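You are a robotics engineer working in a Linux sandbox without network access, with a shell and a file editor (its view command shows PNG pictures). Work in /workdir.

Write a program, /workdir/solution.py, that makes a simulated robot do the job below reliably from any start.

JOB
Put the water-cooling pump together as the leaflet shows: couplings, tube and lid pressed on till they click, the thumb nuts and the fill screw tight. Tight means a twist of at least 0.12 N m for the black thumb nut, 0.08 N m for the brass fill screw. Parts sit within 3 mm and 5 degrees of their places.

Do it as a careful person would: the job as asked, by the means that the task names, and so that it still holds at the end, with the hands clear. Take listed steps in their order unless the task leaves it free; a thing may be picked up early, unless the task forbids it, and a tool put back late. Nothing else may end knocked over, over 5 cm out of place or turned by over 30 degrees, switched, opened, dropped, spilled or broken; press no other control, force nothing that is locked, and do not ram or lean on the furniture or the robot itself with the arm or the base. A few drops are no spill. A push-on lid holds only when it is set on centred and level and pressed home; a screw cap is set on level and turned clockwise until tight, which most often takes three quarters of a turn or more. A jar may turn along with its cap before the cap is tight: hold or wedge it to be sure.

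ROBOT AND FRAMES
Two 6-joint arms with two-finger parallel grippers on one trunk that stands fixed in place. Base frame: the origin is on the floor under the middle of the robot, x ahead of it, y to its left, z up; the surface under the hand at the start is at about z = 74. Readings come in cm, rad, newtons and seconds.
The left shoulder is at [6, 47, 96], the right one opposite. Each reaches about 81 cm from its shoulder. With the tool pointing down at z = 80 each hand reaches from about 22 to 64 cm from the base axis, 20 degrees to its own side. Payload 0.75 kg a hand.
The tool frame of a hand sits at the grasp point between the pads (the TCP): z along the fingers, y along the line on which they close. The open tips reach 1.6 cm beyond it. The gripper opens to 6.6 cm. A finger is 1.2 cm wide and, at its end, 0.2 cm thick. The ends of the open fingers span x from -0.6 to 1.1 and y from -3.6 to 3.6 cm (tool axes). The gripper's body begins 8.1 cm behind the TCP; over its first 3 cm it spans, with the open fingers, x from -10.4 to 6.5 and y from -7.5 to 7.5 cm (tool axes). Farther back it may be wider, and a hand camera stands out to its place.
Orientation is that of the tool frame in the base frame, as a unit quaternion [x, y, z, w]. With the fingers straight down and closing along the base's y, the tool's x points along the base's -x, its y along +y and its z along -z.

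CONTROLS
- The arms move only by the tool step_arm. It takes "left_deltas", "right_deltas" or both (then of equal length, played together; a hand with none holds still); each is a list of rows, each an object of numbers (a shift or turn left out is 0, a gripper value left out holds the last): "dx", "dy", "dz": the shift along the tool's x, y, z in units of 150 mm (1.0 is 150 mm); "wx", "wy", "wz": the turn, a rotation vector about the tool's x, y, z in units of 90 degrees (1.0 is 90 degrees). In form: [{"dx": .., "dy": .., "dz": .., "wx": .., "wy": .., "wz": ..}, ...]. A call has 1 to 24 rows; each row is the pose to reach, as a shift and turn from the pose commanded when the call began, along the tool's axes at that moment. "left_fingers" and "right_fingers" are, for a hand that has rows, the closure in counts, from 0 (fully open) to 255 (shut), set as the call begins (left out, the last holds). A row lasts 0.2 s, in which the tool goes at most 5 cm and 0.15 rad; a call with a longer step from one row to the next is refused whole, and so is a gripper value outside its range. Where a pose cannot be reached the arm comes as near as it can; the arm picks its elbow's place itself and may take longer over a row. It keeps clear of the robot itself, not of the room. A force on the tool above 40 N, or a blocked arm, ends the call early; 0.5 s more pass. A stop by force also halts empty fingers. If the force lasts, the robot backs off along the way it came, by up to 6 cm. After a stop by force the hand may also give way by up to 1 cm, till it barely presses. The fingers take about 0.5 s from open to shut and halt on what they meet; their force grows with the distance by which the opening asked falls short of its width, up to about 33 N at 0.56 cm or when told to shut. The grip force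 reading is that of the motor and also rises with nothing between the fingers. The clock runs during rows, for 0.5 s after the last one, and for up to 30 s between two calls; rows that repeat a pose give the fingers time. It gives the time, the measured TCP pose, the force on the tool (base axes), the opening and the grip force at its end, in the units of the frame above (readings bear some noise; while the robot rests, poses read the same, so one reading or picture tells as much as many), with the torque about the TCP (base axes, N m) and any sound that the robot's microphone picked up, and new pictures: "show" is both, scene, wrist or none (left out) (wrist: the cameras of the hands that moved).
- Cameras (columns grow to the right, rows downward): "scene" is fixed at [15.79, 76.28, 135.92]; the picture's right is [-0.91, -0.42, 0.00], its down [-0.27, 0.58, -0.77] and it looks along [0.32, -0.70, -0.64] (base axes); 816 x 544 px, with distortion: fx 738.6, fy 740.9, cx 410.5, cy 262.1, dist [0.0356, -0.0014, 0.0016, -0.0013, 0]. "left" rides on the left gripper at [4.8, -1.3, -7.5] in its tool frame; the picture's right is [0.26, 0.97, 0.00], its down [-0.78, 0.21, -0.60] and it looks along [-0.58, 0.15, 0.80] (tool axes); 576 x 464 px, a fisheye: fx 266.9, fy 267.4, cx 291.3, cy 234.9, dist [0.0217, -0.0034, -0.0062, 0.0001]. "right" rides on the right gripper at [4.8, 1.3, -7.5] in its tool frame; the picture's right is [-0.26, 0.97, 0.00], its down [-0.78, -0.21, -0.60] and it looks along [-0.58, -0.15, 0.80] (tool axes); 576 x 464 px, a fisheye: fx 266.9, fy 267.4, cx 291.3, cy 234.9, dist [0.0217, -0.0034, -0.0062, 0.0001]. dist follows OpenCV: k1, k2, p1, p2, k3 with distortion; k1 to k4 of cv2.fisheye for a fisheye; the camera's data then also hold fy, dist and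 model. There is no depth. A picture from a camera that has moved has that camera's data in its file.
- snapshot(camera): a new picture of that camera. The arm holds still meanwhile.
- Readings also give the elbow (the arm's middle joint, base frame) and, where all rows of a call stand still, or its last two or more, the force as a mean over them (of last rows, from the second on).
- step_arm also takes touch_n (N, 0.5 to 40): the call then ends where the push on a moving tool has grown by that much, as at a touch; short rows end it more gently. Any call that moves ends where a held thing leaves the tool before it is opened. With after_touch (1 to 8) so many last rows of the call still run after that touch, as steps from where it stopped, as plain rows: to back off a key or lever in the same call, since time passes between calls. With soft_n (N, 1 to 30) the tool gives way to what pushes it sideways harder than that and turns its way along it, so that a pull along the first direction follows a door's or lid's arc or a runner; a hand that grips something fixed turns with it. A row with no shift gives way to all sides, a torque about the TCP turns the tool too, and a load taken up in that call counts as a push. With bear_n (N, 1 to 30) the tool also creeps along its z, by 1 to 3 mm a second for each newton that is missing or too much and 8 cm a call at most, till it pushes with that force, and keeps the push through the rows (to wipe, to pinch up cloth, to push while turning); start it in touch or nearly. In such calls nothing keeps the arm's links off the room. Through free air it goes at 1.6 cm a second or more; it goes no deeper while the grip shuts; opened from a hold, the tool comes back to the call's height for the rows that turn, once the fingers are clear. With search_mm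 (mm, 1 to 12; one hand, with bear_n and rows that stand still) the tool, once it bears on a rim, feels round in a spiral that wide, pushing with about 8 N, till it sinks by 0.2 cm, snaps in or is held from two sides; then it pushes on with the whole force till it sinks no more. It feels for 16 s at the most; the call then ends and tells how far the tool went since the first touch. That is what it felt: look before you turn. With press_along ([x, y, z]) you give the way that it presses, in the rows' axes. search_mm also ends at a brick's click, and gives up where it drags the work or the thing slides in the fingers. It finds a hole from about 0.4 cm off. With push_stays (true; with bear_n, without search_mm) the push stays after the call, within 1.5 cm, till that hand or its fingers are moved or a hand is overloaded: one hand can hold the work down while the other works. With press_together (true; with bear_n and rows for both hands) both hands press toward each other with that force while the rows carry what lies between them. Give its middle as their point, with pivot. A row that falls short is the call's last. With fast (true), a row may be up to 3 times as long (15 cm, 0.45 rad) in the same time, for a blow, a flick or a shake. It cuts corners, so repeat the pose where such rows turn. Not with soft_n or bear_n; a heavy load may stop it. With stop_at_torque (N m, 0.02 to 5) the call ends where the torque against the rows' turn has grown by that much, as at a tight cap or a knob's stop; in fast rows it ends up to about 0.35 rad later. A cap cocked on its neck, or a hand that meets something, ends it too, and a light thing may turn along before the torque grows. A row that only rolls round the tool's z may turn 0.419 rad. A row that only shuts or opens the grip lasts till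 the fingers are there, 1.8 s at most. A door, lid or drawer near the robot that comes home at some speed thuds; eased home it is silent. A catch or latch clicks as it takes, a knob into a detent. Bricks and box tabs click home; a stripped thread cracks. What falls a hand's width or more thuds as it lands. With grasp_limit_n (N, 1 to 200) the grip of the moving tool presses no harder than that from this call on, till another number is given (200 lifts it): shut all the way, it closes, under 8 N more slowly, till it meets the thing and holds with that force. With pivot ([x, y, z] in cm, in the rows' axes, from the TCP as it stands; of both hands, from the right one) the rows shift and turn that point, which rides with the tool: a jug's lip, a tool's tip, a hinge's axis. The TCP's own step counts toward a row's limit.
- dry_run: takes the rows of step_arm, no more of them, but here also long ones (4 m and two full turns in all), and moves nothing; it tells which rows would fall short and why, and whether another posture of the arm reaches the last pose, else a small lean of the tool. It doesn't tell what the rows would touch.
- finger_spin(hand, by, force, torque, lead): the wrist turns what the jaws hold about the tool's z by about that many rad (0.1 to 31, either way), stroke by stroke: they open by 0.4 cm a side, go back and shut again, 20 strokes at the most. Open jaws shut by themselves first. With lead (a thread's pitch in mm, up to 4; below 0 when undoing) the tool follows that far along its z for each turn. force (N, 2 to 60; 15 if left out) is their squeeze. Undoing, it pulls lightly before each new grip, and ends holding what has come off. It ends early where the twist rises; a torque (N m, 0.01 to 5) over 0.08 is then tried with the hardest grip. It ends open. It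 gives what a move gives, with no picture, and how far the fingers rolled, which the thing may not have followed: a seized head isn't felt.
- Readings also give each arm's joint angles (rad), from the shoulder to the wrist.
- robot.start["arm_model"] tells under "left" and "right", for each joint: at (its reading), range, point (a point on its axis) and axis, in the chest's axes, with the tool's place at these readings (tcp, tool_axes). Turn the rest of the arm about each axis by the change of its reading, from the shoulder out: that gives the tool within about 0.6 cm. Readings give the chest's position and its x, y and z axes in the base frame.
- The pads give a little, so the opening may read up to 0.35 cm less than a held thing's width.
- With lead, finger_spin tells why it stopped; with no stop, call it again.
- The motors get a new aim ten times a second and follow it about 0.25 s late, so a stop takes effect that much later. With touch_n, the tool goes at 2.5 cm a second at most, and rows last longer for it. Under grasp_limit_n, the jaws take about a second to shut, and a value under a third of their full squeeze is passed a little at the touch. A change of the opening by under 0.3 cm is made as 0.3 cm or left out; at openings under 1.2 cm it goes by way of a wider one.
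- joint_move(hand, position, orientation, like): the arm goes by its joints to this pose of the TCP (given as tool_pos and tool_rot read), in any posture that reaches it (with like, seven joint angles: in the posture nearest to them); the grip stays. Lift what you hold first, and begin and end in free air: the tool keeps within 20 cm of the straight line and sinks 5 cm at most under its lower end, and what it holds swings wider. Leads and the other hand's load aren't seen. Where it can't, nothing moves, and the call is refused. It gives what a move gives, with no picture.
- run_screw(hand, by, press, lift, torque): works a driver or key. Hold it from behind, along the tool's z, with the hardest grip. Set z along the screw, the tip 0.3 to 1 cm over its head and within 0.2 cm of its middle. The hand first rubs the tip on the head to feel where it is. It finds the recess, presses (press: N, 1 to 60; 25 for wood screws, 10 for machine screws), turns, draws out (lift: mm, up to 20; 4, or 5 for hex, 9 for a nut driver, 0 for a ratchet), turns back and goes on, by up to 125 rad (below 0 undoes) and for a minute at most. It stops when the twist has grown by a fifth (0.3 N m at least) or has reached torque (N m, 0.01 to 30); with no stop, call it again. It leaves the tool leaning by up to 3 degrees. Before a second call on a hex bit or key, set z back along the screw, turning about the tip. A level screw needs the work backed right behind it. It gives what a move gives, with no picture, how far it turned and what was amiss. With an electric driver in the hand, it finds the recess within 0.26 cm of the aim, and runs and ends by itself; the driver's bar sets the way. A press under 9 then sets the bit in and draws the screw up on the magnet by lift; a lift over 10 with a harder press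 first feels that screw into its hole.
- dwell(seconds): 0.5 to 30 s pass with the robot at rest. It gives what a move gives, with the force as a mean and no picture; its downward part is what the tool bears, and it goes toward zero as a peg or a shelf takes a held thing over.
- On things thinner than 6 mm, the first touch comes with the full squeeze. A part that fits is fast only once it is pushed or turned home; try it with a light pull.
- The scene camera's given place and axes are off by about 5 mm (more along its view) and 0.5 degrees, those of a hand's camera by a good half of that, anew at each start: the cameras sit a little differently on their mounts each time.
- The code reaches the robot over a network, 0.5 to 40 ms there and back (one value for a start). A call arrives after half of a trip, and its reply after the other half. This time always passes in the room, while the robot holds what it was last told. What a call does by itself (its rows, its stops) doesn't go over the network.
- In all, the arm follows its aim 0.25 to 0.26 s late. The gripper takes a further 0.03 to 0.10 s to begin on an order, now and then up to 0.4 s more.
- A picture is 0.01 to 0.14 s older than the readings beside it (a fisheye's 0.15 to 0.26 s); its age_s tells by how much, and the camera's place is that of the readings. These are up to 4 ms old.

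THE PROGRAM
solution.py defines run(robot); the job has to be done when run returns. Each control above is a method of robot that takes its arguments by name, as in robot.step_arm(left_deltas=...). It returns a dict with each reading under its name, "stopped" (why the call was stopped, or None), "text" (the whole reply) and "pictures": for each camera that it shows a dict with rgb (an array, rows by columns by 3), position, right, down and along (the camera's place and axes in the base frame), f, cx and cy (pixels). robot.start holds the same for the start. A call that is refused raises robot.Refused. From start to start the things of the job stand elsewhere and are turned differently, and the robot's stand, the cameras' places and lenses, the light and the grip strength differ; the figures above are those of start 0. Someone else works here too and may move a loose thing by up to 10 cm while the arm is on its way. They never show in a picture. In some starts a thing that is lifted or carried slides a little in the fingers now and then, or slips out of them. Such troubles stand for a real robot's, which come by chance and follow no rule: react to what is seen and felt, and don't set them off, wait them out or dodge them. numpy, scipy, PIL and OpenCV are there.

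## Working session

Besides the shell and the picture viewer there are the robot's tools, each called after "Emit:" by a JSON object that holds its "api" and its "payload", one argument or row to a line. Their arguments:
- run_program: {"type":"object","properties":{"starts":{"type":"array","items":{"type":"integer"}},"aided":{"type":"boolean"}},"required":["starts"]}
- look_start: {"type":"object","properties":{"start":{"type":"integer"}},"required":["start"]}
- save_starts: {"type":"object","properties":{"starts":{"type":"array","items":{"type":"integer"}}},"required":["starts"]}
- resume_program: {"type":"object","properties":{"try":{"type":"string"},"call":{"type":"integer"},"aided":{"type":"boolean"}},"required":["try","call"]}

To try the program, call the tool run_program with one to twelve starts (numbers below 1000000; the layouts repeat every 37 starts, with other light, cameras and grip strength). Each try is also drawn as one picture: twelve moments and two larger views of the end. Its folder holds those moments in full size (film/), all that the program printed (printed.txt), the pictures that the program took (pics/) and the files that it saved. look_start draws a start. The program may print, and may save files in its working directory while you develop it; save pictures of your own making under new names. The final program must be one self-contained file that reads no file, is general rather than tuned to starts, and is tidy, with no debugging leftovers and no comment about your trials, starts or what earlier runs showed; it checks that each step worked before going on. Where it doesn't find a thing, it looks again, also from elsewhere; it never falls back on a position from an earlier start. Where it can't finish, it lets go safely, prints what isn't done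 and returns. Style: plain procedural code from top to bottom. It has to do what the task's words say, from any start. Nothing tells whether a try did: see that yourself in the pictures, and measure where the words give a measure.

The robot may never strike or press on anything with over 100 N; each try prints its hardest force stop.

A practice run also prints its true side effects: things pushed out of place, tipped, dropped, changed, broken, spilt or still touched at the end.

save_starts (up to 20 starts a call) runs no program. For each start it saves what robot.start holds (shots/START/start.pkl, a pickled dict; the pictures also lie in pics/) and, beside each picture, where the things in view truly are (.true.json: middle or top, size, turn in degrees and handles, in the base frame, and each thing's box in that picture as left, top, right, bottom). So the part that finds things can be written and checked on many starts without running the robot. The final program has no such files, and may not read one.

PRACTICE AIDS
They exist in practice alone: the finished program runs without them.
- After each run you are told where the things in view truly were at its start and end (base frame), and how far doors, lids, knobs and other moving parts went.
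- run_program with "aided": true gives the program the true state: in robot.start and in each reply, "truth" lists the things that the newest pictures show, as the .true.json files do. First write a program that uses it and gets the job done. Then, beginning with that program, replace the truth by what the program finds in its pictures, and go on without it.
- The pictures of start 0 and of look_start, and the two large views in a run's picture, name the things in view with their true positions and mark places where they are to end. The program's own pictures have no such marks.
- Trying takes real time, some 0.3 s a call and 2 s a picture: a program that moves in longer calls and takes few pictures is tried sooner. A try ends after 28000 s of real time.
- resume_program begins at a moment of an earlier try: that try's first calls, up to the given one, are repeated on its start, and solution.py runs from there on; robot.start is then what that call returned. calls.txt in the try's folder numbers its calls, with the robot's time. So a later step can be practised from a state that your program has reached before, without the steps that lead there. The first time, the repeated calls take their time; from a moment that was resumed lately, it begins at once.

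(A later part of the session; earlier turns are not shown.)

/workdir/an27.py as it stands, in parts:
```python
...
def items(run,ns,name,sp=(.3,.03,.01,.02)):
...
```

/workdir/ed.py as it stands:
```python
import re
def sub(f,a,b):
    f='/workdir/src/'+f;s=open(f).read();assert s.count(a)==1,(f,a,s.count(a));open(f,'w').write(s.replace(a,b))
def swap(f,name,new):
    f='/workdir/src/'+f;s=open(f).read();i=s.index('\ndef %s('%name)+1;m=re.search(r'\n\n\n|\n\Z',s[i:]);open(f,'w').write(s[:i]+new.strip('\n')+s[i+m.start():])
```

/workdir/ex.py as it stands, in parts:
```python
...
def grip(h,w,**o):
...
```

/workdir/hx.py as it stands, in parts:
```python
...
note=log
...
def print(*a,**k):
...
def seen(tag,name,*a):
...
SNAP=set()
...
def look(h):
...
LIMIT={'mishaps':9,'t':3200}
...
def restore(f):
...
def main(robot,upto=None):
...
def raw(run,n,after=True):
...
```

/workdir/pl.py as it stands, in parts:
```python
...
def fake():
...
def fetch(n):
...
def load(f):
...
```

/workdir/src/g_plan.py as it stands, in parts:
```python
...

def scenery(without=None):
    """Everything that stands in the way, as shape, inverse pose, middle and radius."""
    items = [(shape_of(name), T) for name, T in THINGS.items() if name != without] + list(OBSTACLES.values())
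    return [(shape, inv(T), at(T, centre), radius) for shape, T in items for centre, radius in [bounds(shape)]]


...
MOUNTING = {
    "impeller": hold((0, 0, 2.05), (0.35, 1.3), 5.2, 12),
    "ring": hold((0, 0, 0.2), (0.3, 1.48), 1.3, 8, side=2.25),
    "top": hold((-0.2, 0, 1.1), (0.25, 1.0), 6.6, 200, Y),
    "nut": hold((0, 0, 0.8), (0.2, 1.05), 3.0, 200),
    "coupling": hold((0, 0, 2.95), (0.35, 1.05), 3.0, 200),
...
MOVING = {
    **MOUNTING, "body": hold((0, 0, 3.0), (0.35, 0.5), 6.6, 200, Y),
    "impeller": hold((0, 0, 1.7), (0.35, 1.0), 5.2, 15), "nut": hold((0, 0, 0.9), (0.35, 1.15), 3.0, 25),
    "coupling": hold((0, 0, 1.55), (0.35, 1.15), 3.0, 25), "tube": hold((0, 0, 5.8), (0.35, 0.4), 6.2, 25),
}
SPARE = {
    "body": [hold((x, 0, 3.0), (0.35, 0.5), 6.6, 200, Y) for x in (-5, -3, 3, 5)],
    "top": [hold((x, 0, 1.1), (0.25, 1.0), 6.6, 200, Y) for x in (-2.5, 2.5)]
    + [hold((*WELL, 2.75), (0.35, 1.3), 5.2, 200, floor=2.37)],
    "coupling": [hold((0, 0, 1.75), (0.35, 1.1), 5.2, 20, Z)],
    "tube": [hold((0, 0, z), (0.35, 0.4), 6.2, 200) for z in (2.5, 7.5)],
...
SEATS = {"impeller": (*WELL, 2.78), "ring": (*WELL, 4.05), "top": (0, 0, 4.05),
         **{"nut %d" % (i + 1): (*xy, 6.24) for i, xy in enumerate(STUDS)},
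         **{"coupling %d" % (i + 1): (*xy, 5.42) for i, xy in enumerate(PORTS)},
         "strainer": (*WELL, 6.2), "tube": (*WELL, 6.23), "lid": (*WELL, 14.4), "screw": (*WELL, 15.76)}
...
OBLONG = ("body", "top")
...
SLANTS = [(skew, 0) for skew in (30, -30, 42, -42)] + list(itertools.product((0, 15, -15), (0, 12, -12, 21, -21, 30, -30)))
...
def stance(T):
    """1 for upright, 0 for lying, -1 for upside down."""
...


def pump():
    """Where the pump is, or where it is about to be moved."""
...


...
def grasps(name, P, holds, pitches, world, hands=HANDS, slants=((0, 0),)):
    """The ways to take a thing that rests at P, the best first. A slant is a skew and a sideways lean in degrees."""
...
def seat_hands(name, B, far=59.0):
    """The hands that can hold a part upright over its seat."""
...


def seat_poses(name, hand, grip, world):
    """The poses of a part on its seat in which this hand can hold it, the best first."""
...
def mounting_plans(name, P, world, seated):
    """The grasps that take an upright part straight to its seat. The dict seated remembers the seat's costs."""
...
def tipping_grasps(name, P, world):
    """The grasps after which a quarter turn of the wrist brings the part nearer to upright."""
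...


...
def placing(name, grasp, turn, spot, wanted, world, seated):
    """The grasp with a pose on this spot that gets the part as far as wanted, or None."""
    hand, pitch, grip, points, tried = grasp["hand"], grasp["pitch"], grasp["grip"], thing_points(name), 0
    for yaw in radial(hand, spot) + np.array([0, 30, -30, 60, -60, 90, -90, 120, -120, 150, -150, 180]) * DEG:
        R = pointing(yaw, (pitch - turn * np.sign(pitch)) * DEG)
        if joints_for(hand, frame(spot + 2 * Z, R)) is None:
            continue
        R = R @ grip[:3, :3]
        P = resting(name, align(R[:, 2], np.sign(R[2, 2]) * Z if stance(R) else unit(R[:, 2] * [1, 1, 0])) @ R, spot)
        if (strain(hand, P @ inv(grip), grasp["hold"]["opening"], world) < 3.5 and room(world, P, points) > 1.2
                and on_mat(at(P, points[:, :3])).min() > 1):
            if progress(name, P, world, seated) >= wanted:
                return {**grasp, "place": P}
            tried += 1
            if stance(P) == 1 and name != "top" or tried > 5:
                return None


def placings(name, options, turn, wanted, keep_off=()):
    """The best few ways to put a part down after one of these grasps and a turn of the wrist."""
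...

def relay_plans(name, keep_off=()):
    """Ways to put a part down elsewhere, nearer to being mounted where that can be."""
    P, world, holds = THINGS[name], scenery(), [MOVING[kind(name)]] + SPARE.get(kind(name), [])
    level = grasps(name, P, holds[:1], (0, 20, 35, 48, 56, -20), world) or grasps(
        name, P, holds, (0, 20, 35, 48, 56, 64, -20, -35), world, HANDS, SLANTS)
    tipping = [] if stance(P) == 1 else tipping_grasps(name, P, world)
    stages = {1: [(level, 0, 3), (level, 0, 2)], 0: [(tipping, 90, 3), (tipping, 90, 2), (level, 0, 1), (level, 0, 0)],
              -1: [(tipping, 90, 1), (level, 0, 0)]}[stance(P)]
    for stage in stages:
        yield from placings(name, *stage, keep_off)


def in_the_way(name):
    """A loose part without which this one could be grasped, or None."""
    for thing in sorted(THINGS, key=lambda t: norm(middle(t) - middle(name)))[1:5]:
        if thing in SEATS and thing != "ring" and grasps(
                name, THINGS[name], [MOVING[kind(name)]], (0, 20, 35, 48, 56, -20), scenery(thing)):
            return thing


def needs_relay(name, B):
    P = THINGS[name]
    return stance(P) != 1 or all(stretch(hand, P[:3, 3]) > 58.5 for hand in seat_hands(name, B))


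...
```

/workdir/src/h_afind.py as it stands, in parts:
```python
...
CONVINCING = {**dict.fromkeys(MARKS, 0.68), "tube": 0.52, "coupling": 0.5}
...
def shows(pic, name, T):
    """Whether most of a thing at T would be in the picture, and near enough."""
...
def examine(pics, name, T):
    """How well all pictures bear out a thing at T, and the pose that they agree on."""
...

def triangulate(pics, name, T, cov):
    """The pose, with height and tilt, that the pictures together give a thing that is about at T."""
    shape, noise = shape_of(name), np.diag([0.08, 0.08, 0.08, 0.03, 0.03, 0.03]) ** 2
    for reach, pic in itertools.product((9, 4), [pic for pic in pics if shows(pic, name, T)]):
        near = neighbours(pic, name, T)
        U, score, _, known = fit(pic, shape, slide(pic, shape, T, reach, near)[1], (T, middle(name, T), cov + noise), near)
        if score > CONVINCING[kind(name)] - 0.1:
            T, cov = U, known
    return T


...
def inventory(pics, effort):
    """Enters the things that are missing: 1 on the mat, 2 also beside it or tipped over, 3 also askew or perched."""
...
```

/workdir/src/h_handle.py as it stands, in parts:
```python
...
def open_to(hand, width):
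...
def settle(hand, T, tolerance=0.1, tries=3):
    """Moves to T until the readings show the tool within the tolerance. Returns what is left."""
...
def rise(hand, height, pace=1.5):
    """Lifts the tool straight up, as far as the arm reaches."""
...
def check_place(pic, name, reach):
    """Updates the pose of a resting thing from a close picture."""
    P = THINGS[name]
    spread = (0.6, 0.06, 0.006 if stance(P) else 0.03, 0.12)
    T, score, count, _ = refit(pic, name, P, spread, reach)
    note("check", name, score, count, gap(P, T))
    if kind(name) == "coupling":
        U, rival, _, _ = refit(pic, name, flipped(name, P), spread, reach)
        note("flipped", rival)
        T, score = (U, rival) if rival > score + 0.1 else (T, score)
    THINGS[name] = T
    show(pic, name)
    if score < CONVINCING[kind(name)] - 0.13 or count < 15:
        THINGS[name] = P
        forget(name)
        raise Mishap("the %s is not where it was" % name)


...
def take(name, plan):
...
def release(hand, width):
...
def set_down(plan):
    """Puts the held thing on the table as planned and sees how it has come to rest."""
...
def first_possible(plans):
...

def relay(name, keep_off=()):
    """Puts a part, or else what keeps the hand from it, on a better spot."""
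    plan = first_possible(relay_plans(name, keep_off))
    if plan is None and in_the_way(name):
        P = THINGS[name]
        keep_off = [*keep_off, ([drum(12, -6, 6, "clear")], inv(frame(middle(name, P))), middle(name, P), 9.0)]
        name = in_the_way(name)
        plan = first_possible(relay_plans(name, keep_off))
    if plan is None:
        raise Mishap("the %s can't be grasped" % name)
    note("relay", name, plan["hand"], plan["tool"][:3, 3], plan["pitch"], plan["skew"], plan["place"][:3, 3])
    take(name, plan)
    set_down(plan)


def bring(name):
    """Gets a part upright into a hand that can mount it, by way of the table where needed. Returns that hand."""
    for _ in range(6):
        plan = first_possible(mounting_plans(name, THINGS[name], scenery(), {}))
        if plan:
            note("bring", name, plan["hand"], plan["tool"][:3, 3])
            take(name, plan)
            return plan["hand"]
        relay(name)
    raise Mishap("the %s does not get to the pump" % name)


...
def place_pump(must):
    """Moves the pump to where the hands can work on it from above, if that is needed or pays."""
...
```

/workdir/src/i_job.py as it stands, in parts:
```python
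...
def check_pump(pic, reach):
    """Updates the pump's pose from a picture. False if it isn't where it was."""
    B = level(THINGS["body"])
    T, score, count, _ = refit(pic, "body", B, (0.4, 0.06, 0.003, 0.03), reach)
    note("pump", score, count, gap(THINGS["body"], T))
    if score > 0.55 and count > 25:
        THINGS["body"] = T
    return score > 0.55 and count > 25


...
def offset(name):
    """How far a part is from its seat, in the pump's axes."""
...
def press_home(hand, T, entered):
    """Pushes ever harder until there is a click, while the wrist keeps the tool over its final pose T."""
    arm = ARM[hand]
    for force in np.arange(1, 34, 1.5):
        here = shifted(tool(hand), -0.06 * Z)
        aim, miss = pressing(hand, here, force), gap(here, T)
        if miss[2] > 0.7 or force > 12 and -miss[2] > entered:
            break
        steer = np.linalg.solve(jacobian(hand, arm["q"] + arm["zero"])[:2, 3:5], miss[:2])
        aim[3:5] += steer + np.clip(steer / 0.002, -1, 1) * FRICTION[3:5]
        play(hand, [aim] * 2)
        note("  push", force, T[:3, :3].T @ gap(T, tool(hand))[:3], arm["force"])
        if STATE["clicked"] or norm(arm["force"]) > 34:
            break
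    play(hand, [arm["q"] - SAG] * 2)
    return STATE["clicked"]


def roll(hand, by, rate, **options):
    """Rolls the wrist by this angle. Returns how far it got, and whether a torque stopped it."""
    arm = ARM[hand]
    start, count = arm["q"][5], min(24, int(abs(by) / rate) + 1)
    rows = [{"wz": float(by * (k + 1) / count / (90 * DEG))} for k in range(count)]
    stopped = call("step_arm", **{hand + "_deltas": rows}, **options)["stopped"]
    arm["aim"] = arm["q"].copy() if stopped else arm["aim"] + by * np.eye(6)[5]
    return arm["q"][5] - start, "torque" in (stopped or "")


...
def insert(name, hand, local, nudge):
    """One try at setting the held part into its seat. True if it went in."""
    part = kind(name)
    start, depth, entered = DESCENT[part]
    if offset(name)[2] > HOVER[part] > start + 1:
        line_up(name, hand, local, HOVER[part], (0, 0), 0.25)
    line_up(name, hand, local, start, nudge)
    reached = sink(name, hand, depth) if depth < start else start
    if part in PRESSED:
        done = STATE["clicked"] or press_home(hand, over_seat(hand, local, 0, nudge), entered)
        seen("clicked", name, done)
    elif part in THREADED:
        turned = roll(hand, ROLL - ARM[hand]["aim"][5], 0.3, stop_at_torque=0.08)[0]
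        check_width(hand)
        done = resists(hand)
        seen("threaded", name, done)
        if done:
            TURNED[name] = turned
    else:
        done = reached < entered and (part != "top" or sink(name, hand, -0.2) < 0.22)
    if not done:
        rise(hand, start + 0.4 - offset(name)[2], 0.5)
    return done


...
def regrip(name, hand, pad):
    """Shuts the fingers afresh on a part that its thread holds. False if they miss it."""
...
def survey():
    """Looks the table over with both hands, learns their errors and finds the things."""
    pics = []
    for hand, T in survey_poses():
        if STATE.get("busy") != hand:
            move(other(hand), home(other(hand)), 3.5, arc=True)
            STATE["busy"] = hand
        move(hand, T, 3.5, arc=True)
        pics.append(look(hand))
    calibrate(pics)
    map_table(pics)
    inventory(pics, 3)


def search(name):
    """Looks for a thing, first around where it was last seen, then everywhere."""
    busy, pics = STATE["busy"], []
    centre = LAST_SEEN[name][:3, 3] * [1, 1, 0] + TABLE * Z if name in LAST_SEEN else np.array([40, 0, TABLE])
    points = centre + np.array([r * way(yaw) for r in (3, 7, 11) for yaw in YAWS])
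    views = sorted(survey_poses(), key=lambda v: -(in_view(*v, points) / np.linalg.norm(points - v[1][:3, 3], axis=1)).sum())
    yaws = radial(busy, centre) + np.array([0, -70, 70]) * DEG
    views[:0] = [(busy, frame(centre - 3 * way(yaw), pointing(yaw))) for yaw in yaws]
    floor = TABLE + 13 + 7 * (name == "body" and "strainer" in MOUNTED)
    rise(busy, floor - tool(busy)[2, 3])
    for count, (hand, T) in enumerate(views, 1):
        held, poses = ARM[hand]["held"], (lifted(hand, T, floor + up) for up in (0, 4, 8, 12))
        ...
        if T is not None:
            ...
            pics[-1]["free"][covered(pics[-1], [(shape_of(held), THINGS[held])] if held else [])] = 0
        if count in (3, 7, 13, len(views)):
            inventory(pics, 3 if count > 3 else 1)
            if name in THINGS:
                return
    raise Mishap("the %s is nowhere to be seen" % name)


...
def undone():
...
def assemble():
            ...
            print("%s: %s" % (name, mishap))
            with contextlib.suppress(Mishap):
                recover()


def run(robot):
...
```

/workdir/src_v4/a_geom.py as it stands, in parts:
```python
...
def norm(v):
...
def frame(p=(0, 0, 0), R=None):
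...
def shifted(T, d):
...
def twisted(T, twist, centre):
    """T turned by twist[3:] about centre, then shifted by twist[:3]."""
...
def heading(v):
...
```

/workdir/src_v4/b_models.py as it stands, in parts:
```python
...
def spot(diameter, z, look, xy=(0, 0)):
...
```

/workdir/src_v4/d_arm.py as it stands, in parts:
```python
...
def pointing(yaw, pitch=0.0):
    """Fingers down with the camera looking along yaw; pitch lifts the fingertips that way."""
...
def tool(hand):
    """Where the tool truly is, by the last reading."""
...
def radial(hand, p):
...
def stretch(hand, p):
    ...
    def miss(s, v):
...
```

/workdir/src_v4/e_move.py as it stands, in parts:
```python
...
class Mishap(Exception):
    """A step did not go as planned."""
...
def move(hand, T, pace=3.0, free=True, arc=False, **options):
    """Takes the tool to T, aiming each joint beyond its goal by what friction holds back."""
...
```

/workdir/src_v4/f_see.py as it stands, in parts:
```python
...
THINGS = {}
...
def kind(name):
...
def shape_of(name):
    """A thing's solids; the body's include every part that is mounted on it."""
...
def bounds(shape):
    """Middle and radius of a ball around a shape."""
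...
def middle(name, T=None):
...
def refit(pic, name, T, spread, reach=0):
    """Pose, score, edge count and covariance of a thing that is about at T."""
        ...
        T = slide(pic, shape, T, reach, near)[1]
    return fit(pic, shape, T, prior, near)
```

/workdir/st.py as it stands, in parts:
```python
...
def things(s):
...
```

View /workdir/v/a.png

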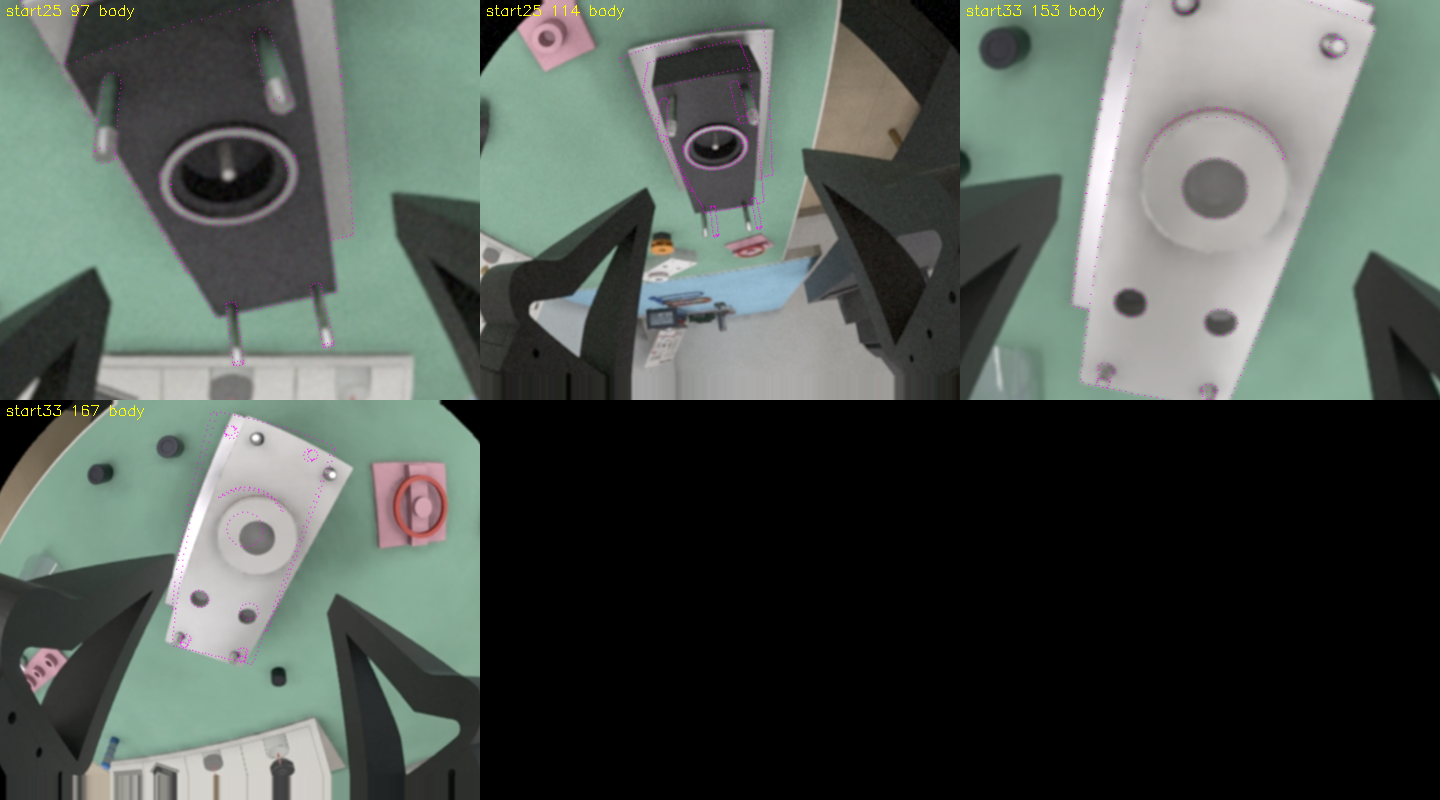

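```bash
cd /workdir && cat > t11.py <<'E'
from hx import *
import hx
P_=hx._print
restore(max(glob.glob('runs/046_start25/ck/*.pkl'),key=lambda f:int(os.path.basename(f).split('_')[0])))
for n,T in THINGS.items(): P_(n,middle(n),T[:3,2])
P_(OBSTACLES['leaflet'][1]);P_({h:ARM[h]['zero']/DEG for h in HANDS},ARM['right']['links'],ARM['right']['crank'],ARM['right']['range'])
n='coupling 2';P=THINGS[n]
for world,tag in((scenery(),'all'),([], 'none')):
  for hold in [MOVING['coupling']]+SPARE['coupling']:
    for pitch in (35,48,56,64,72,80):
        g=grasps(n,P,[hold],(pitch,),world,HANDS,SLANTS)
        P_(tag,hold['across'],pitch,len(g),g and (g[0]['cost'],g[0]['skew']))
E
python3 t11.py; python3 - <<'E'
import sys; sys.path.insert(0,'/workdir')
import st
for t in st.things(25): print(t['name'],t['centre'],t['yaw'],t['tilt'],t.get('size'))
E
```

```text
fitting holder [ 42.2  -18.18  74.66] [0. 0. 1.]
impeller [45.62 19.54 75.17] [0. 0. 1.]
lid [ 49.16 -30.98  75.04] [0. 0. 1.]
seal holder [32.74 28.78 74.9 ] [0. 0. 1.]
ring [32.73 28.77 75.52] [0. 0. 1.]
screw [ 31.16 -13.94  75.01] [0. 0. 1.]
strainer [ 48.41 -22.9   76.76] [-0. -0.  1.]
nut 1 [ 34.59 -19.41  74.7 ] [-0. -0.  1.]
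nut 2 [ 35.9  -30.15  74.7 ] [-0. -0.  1.]
nut 3 [ 59.55 -18.54  74.7 ] [-0.  0.  1.]
nut 4 [ 31.38 -33.63  74.7 ] [0. 0. 1.]
tube [ 54.78 -10.82  76.42] [ 0.66 -0.75 -0.  ]
coupling 2 [66.8  -7.18 74.85] [ 0.56 -0.83  0.  ]
body [34.64  0.24 78.71] [-0. -0.  1.]
[[ 0.87 -0.03  0.5  72.5 ]
 [ 0.02  1.    0.01  4.5 ]
 [-0.5   0.    0.87 74.  ]
 [ 0.    0.    0.    1.  ]]
{'left': array([ 1.39, -0.02, -0.43, -2.49, -0.55, -1.96]), 'right': array([ 0.08,  0.27, -0.45, -1.29, -0.44, -0.23])} (30.586680107523925, 29.999641664526592, 19.974055672296497) 0.1959464915264523 [[-3.05  3.05]
 [-1.82  1.22]
 [ 0.03  3.11]
 [-3.05  3.05]
 [-1.83  2.2 ]
 [-3.05  3.05]]
all None 35 0 []
all None 48 0 []
all None 56 0 []
all None 64 0 []
all None 72 0 []
all None 80 0 []
all [0. 0. 1.] 35 0 []
all [0. 0. 1.] 48 0 []
all [0. 0. 1.] 56 0 []
all [0. 0. 1.] 64 0 []
all [0. 0. 1.] 72 0 []
all [0. 0. 1.] 80 0 []
none None 35 0 []
none None 48 0 []
none None 56 0 []
none None 64 0 []
none None 72 0 []
none None 80 0 []
none [0. 0. 1.] 35 0 []
none [0. 0. 1.] 48 1 (np.float64(2.2502436872203653), 0)
none [0. 0. 1.] 56 0 []
none [0. 0. 1.] 64 0 []
none [0. 0. 1.] 72 0 []
none [0. 0. 1.] 80 0 []
pump body [51.6, 4.5, 77.4] 30.0 0 [16.0, 8.8, 6.9]
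orange impeller [44.8, 19.3, 75.1] -175.0 0 [3.4, 3.4, 2.3]
red seal ring [32.1, 28.6, 75.5] -70.0 0 [4.9, 4.8, 0.4]
white pump top [48.6, 30.3, 75.6] -141.0 0 [14.0, 5.6, 3.2]
blue strainer [47.8, -22.7, 76.8] -126.0 0 [1.6, 1.6, 5.6]
black thumb nut [58.9, -18.2, 74.7] -107.0 0 [1.6, 1.6, 1.5]
black thumb nut [30.9, -33.4, 74.7] 16.0 0 [1.6, 1.6, 1.5]
black thumb nut [35.4, -29.9, 74.7] 37.0 0 [1.6, 1.6, 1.5]
black thumb nut [34.0, -19.3, 74.7] -122.0 0 [1.6, 1.6, 1.5]
chrome hose coupling [34.4, -6.2, 74.9] 36.0 90 [1.8, 1.8, 3.5]
chrome hose coupling [65.7, -7.4, 74.9] -57.0 90 [1.8, 1.8, 3.5]
clear reservoir tube [54.0, -10.8, 76.3] 41.0 91 [4.9, 4.8, 9.0]
black reservoir lid [48.6, -30.7, 75.0] 39.0 0 [4.9, 4.9, 2.1]
brass fill screw [32.9, 3.6, 75.0] 68.0 0 [2.2, 2.2, 2.0]
fitting holder [41.6, -18.0, 74.7] -90.0 0 [19.0, 4.0, 1.4]
key switch [43.5, -46.9, 75.5] -90.0 0 [1.6, 1.6, 1.5]
```

View /workdir/shots/25/pics/000_scene.png

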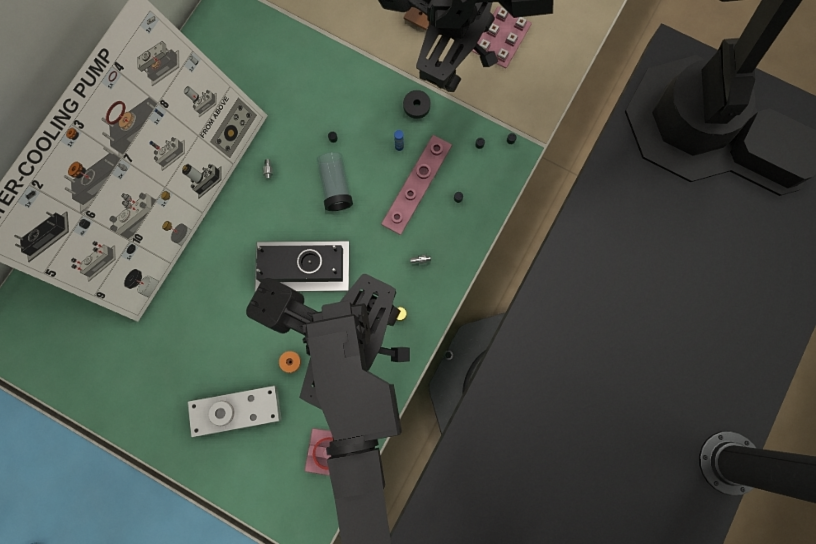

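```bash
cd /workdir && cp -r src src_v5 && cat > /tmp/p.py <<'E'
import sys; sys.path.insert(0,'/workdir')
from ed import *
# turn search
sub('f_see.py','''    return fit(pic, shape, T, prior, near)
''','''    return fit(pic, shape, T, prior, near)


def relocate(pic, name, P, spread, reach):
    """As refit, for a resting thing that may also have been turned a little."""
    best = refit(pic, name, P, spread, reach)
    for turn in (0.08, -0.08, 0.17, -0.17) if kind(name) in OBLONG or not stance(P) else ():
        if best[1] < CONVINCING[kind(name)]:
            rival = refit(pic, name, twisted(P, np.r_[0, 0, 0, turn * Z], middle(name, P)), spread, reach)
            best = max(best, rival, key=lambda found: found[1])
    return best
''')
sub('h_handle.py','T, score, count, _ = refit(pic, name, P, spread, reach)','T, score, count, _ = relocate(pic, name, P, spread, reach)')
sub('i_job.py','''    B = level(THINGS["body"])
    T, score, count, _ = refit(pic, "body", B, (0.4, 0.06, 0.003, 0.03), reach)
''','''    seek = relocate if reach > 20 else refit
    T, score, count, _ = seek(pic, "body", level(THINGS["body"]), (0.4, 0.06, 0.003, 0.03), reach)
''')
swap('g_plan.py','relay_plans','''
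def moving_grasps(name, world):
    """The plain ways to take a part only to move it, or else the awkward ones."""
    P, plain = THINGS[name], [MOVING[kind(name)]]
    return grasps(name, P, plain, (0, 20, 35, 48, 56, -20), world) or grasps(
        name, P, plain + SPARE.get(kind(name), []), (0, 20, 35, 48, 53, 58, 64, -20, -35), world, HANDS, SLANTS)


def relay_plans(name, keep_off=()):
    """Ways to put a part down elsewhere, nearer to being mounted where that can be."""
    P, world = THINGS[name], scenery()
    level = moving_grasps(name, world)
    tipping = [] if stance(P) == 1 else tipping_grasps(name, P, world)
    stages = {1: [(level, 0, 3), (level, 0, 2)], 0: [(tipping, 90, 3), (tipping, 90, 2), (level, 0, 1), (level, 0, 0)],
              -1: [(tipping, 90, 1), (level, 0, 0)]}[stance(P)]
    for stage in stages:
        yield from placings(name, *stage, keep_off)
''')
swap('g_plan.py','in_the_way','''
def in_the_way(name):
    """The fewest loose things without which this part could be grasped, and the room that the hand would need."""
    loose = [thing for thing in (*SEATS, "body") if thing in THINGS and thing not in (name, "ring")]
    near = sorted(loose, key=lambda t: norm(middle(t) - middle(name)) - bounds(shape_of(t))[1])[:5]
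    groups = [group for count in (1, 2) for group in itertools.combinations(near, count)] + [near]
    for group in sorted(groups, key=lambda g: len(g) + 2 * ("body" in g)):
        for grasp in moving_grasps(name, scenery(*group))[:1]:
            T = grasp["tool"] @ frame(-6 * Z)
            return group, ([box(22, 19, -12, 12, "clear")], inv(T), T[:3, 3], 19.0)
    return (), None
''')
sub('g_plan.py','def scenery(without=None):','def scenery(*without):')
sub('g_plan.py','if name != without] + list','if name not in without] + list')
swap('h_handle.py','relay','''
def relay(name, keep_off=()):
    """Puts a part, or else what keeps the hand from it, on a better spot."""
    plan = first_possible(relay_plans(name, keep_off))
    blockers, needed = ((), None) if plan else in_the_way(name)
    for blocker in blockers:
        if blocker == "body" and "pump goal" not in STATE:
            return place_pump(True)
        plan = blocker != "body" and first_possible(relay_plans(blocker, [*keep_off, needed]))
        if plan:
            name = blocker
            break
    if not plan:
        raise Mishap("the %s can't be grasped" % name)
    note("relay", name, plan["hand"], plan["tool"][:3, 3], plan["pitch"], plan["skew"], plan["place"][:3, 3])
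    take(name, plan)
    set_down(plan)
''')
sub('i_job.py','''        move(hand, T, 3.5, arc=True)
        pics.append(look(hand))
    calibrate''','''        with contextlib.suppress(Mishap):
            move(hand, T, 3.5, arc=True)
            pics.append(look(hand))
    calibrate''')
E
python3 /tmp/p.py && cat > t11.py <<'E'
import pl,hx
from hx import *
P_=hx._print
pl.fake()
restore(max(glob.glob('runs/046_start25/ck/*.pkl'),key=lambda f:int(os.path.basename(f).split('_')[0])))
n='coupling 2';STATE['cur']=n;t=time.time()
P_(in_the_way(n)[0],time.time()-t)
pl.fetch(n);P_(''.join(pl.O),time.time()-t)
for r,n in (('046_start25',114),('046_start33',167)):
    pic,d=raw(r,n,False);P_(relocate(pic,'body',THINGS['body'],(0.6,0.06,0.006,0.12),25)[1])
E
python3 t11.py; ls ck/bad*
```

```text
('tube',) 0.06575798988342285
tub.r.r*.r^L 1.1405830383300781
0.5543809916011951
0.7601139503621455
ck/bad_0_tube_1.pkl
ck/bad_13_nut 1_2.pkl
ck/bad_13_screw_1.pkl
ck/bad_15_top_1.pkl
ck/bad_15_tube_0.pkl
ck/bad_15_tube_1.pkl
ck/bad_15_tube_3.pkl
ck/bad_1_tube_0.pkl
ck/bad_1_tube_2.pkl
ck/bad_1_tube_3.pkl
ck/bad_20_tube_x.pkl
ck/bad_25_coupling 2_0.pkl
ck/bad_25_coupling 2_1.pkl
ck/bad_25_coupling 2_2.pkl
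ck/bad_25_coupling 2_x.pkl
ck/bad_25_tube_1.pkl
ck/bad_28_coupling 1_0.pkl
ck/bad_29_screw_0.pkl
ck/bad_2_tube_2.pkl
ck/bad_2_tube_3.pkl
ck/bad_35_tube_2.pkl
ck/bad_4_screw_2.pkl
ck/bad_7_tube_2.pkl
```

```bash
cd /workdir && cat > /tmp/p.py <<'E'
import sys; sys.path.insert(0,'/workdir')
from ed import *
swap('f_see.py','relocate','''
def relocate(pic, name, P, spread, reach):
    """As refit, for a resting thing that may also have been turned a little."""
    best = refit(pic, name, P, spread, reach)
    for turn in (0.08, -0.08, 0.17, -0.17) if kind(name) in OBLONG or not stance(P) else ():
        if best[1] < CONVINCING[kind(name)]:
            T = refit(pic, name, twisted(P, np.r_[0, 0, 0, turn * Z], middle(name, P)), spread, reach)[0]
            best = max(best, refit(pic, name, twisted(P, gap(P, T) * [1, 1, 0, 0, 0, 1], P[:3, 3]), spread, 6),
                       key=lambda found: found[1])
    return best
''')
E
python3 /tmp/p.py; cat > t11.py <<'E'
import pl,hx
from hx import *
P_=hx._print
pl.fake()
for r,n in (('046_start25',114),('046_start33',167)):
    pic,d=raw(r,n,False);f=relocate(pic,'body',THINGS['body'],(0.6,0.06,0.006,0.12),25);P_(f[1],gap(THINGS['body'],f[0]))
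for f in sorted(glob.glob('ck/bad_*')):
    n=pl.load(f);t=time.time();m=middle(n)
    try: pl.fetch(n);r=''
    except Mishap as e: r=str(e)
    P_(f,m,THINGS[n][:3,2],''.join(pl.O),r,round(time.time()-t))
E
python3 t11.py
```

```text
0.9006422064980207 [ 0.62  1.22 -0.09  0.   -0.   -0.16]
0.7588270601988527 [ 0.38 -0.42  0.03 -0.01  0.   -0.14]
ck/bad_0_tube_1.pkl [ 19.04 -10.51  76.43] [-0.  0.  1.] .r~*.r^L  1
ck/bad_13_nut 1_2.pkl [73.76 10.47 74.69] [0. 0. 1.]  the nut 1 can't be grasped 1
ck/bad_13_screw_1.pkl [67.14  3.36 75.  ] [0. 0. 1.]  the screw can't be grasped 0
ck/bad_15_top_1.pkl [63.19 21.85 75.6 ] [ 0. -0.  1.] .l*.r.r.r.r.r the top does not get to the pump 0
ck/bad_15_tube_0.pkl [ 67.66 -21.12  76.42] [-0. -0.  1.] .r.r^R  0
ck/bad_15_tube_1.pkl [ 64.97 -13.87  76.42] [-0. -0.  1.] .r.r^R  0
ck/bad_15_tube_3.pkl [ 66.97 -12.93  76.42] [0. 0. 1.] .r~.r^R  0
ck/bad_1_tube_0.pkl [67.06  0.77 76.42] [-0.59 -0.81  0.  ]  the tube can't be grasped 1
ck/bad_1_tube_2.pkl [62.14  4.77 76.42] [-0. -0.  1.] .l~.l^L  0
ck/bad_1_tube_3.pkl [63.95  8.85 76.42] [-0. -0.  1.] .l.l^L  0
ck/bad_20_tube_x.pkl [ 22.   -22.2   76.43] [0. 0. 1.] .r.l^L  1
ck/bad_25_coupling 2_0.pkl [72.46 -2.63 74.85] [ 0.53 -0.85  0.  ]  the coupling 2 can't be grasped 1
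ck/bad_25_coupling 2_1.pkl [ 71.04 -10.64  74.85] [ 0.64 -0.77  0.  ]  the coupling 2 can't be grasped 1
ck/bad_25_coupling 2_2.pkl [65.62 -0.11 74.85] [ 0.44 -0.9   0.  ]  the coupling 2 can't be grasped 1
ck/bad_25_coupling 2_x.pkl [65.7  -7.4  74.85] [-0.  0.  1.] tub.r.r~*.r^L  1
ck/bad_25_tube_1.pkl [58.99 -6.7  76.43] [ 0. -0.  1.] .r.r^.lL  0
ck/bad_28_coupling 1_0.pkl [59.84 -2.57 74.85] [-0. -0.  1.] tub.r^.r.r^L  0
ck/bad_29_screw_0.pkl [ 68.74 -22.73  75.  ] [0. 0. 1.]  the screw can't be grasped 0
ck/bad_2_tube_2.pkl [65.75 32.1  76.43] [-0. -0.  1.] .l.l^L  0
ck/bad_2_tube_3.pkl [64.3  27.37 76.43] [-0. -0.  1.] .l*.l^L  0
ck/bad_35_tube_2.pkl [59.61 -6.31 76.42] [ 0. -0.  1.] .r.r^L  0
ck/bad_4_screw_2.pkl [63.92  0.67 75.  ] [0. 0. 1.]  the screw can't be grasped 0
ck/bad_7_tube_2.pkl [ 20.43 -14.71  76.43] [-0.  0.  1.] .r~*.r^L  0
```

```bash
cd /workdir && cat > t11.py <<'E'
import pl,hx
from hx import *
P_=hx._print
pl.fake()
n=pl.load('ck/bad_15_top_1.pkl')
for k,T in THINGS.items(): P_(k,middle(k),round(heading(T[:3,0])/DEG))
P_(seat_hands('top',pump()),[stretch(h,pump()[:3,3]) for h in HANDS])
for i in range(3):
    relay(n);P_(pl.O,middle(n),heading(THINGS[n][:3,0])/DEG)
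    for g in grasps(n,THINGS[n],[MOUNTING['top']],(0,20,35),scenery())[:6]: P_('  ',g['hand'],g['pitch'],g['cost'],g['grip'][0,0],len(seat_poses(n,g['hand'],g['grip'],scenery(n))))
E
python3 t11.py
```

```text
body [ 43.   -12.    77.71] 8
top [63.19 21.85 75.6 ] -94
strainer [ 37.   -34.    76.76] 51
nut 1 [ 64.3  -28.7   74.69] 153
nut 2 [ 59.6  -35.2   74.69] 51
nut 3 [ 53.   -19.3   74.69] -146
nut 4 [ 52.6  -37.1   74.69] 75
coupling 1 [ 40.8  -26.2   74.85] 43
coupling 2 [ 58.   -30.5   74.85] 13
tube [ 60.1  -19.7   76.42] 28
lid [ 42.3  -42.7   75.04] -109
screw [37.  0. 75.] -75
seal holder [40.9 14.  74.9] -50
fitting holder [ 46.6  -28.    74.66] -90
['right'] [69.62284467040973, 50.92367327677767]
['.l*'] [51.   4.  75.6] -122.26985755535736
   right 35 3.16774062283291 0.8191520442889916 0
['.l*', '.r'] [59.  -2.  75.6] -139.649906922805
   right 35 3.2881544384473633 0.8191520442889916 0
['.l*', '.r', '.r'] [51.   4.  75.6] -131.40545726047367
   right 35 3.071428571428581 0.8191520442889916 0
```

```bash
cd /workdir && cat > /tmp/p.py <<'E'
import sys; sys.path.insert(0,'/workdir')
from ed import *
sub('g_plan.py','''    for yaw in radial(hand, spot) + np.array([0, 30, -30, 60, -60, 90, -90, 120, -120, 150, -150, 180]) * DEG:
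''','''    best = radial(hand, spot)
    if name == "top" and not turn:
        best = heading(pump()[:3, 0]) - heading(pointing(0, pitch * DEG) @ grip[:3, 0])
    for yaw in best + np.array([0, 30, -30, 60, -60, 90, -90, 120, -120, 150, -150, 180]) * DEG:
''')
# lid fallback
sub('i_job.py','''def roll(hand, by''','''def press_lid(hand, local):
    """Lets go of the lid, which stands in the tube, and pushes it home with the fingertips."""
    R, head = tool(hand)[:3, :3], at(THINGS["body"] @ local, SHAPES["lid"][-1]["z"][1] * Z)
    T = frame(head - R @ [0.35, 0, 1.6], R)
    release(hand, MOUNTING["lid"]["opening"])
    move(hand, shifted(T, 1.5 * Z), 0.7)
    open_to(hand, 3.0)
    settle(hand, shifted(T, 1.0 * Z))
    move(hand, shifted(T, 0.4 * Z), 0.5)
    if not press_home(hand, T, 1.0):
        raise Mishap("the lid does not click")
    return True


def roll(hand, by''')
sub('i_job.py','''        seen("clicked", name, done)
''','''        if part == "lid" and not done and offset(name)[2] < entered:
            done = press_lid(hand, local)
        seen("clicked", name, done)
''')
sub('i_job.py','if miss[2] > 0.7 or force > 12','if miss[2] > 0.9 or force > 12')
sub('i_job.py','''        if count in (3, 7, 13, len(views)):
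            inventory(pics, 3 if count > 3 else 1)
''','''        if count in (3, 7, 13, len(views)):
            gone = {thing: THINGS.pop(thing) for thing in list(THINGS) if count > 3 and is_gone(pics, thing)}
            inventory(pics, 3 if count > 3 else 1)
            THINGS.update({**gone, **THINGS})
''')
sub('h_afind.py','''def triangulate(''','''def is_gone(pics, name):
    """Whether the pictures show that a thing which no hand holds has left its place."""
    if any(arm["held"] == name for arm in ARM.values()) or sum(shows(pic, name, THINGS[name]) for pic in pics) < 3:
        return False
    return examine(pics, name, THINGS[name])[0] < CONVINCING[kind(name)] - 0.25


def triangulate(''')
E
python3 /tmp/p.py; python3 t11.py | tail -8; grep -n "clicked lid\|sunk lid" runs/04*/log.txt | head -20
```

```text
   left 20 2.7462151913140755 -0.9396926207859083 0
   left 35 3.4132222610977596 -0.8191520442889916 0
['.l*', '.l'] [57.   6.  75.6] -21.999999999999996
   left 20 2.6499920001755575 -0.9396926207859083 0
   left 35 3.2698436181209596 -0.8191520442889916 0
['.l*', '.l', '.l'] [51.   4.  75.6] 7.999999999999998
   left 20 2.7828621167955525 -0.9396926207859083 0
   left 35 3.425161523225266 -0.8191520442889916 0
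runs/040_start7/log.txt:354:1129 sunk lid [0.07 0.01 0.37] TRUE [ 0.09 -0.1   0.2 ] tilt 0 yaw -129 ERR [ 0.06  0.1  -0.17] left
runs/041_start4/log.txt:399: 966 sunk lid [ 0.03 -0.1   0.29] TRUE [ 0.   -0.13  0.2 ] tilt 0 yaw 63 ERR [-0.03  0.03 -0.09] right
runs/041_start4/log.txt:402: 970 clicked lid [ 0.03 -0.01  0.05] [ 0.08 -0.    0.05] TRUE [ 0.   -0.03  0.  ] tilt 0 yaw 63 ERR [-0.03  0.02 -0.05] right
runs/041_start5/log.txt:472:1108 sunk lid [0.   0.23 0.81] TRUE [0.06 0.19 0.7 ] tilt 1 yaw 275 ERR [ 0.05  0.06 -0.11] left
runs/041_start5/log.txt:475:1111 clicked lid [-0.01  0.07  0.09] [-0.06  0.13  0.09] TRUE [ 0.05 -0.03  0.  ] tilt 0 yaw 275 ERR [ 0.03  0.12 -0.09] left
```

```bash
cd /workdir && cat > /tmp/p.py <<'E'
import sys; sys.path.insert(0,'/workdir')
from ed import *
sub('h_handle.py','''    for _ in range(6):
        plan = first_possible(mounting_plans(name, THINGS[name], scenery(), {}))
''','''    for relays in range(7):
        if relays == 4 and stance(THINGS[name]) == 1 and not mounting_plans(name, THINGS[name], scenery(), {}):
            place_pump(True)
        plan = first_possible(mounting_plans(name, THINGS[name], scenery(), {}))
''')
E
python3 /tmp/p.py; python3 - <<'E'
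import sys; sys.path.insert(0,'/workdir')
import pl,hx
pl.fake();n=pl.load('ck/bad_15_top_1.pkl')
try: pl.fetch(n)
except hx.Mishap as e: print(e)
print(pl.O)
E
cat > solution.py <<'E'
import sys; sys.path.insert(0,'/workdir')
import hx
from hx import *
def run(robot):
    hx.SNAP.update(('sunk','stroke','clicked','released','squeezed','threaded'))
    hx.LIMIT.update(mishaps=5,t=1300)
    todo=['top','nut 1','tube','lid','screw']
    hx.undone=lambda:[n for n in todo if n not in hx.MOUNTED or n in hx.TURNED]
    hx.COVERS.clear()
    if int(robot.start['left_tool_pos'][0]*100)%2 or 1: MOUNTING['lid']['squeeze']=10
    fin=hx.finish
    def finish():
        if not hx.undone():
            name='screw';hand=STATE['busy'];arm=ARM[hand]
            for k in range(4):
                if arm['aim'][5]+.55>ROLL: roll(hand,-2,.41)
                regrip(name,hand,.22);r0=LAST['r'];t=roll(hand,.55,.125);r=LAST['r']
                seen('stroke',name,'EXTRA',t,r0[hand+'_moment'][2],r[hand+'_moment'][2],r0[hand+'_finger_force'],arm['width']);release(hand,3.6)
            rise(hand,3)
        fin()
    hx.finish=finish
    hx.main(robot)
E
```

```text
the top does not get to the pump
['.l*', '.l', '.l', '.l', '.l', '.l', '.l']
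```

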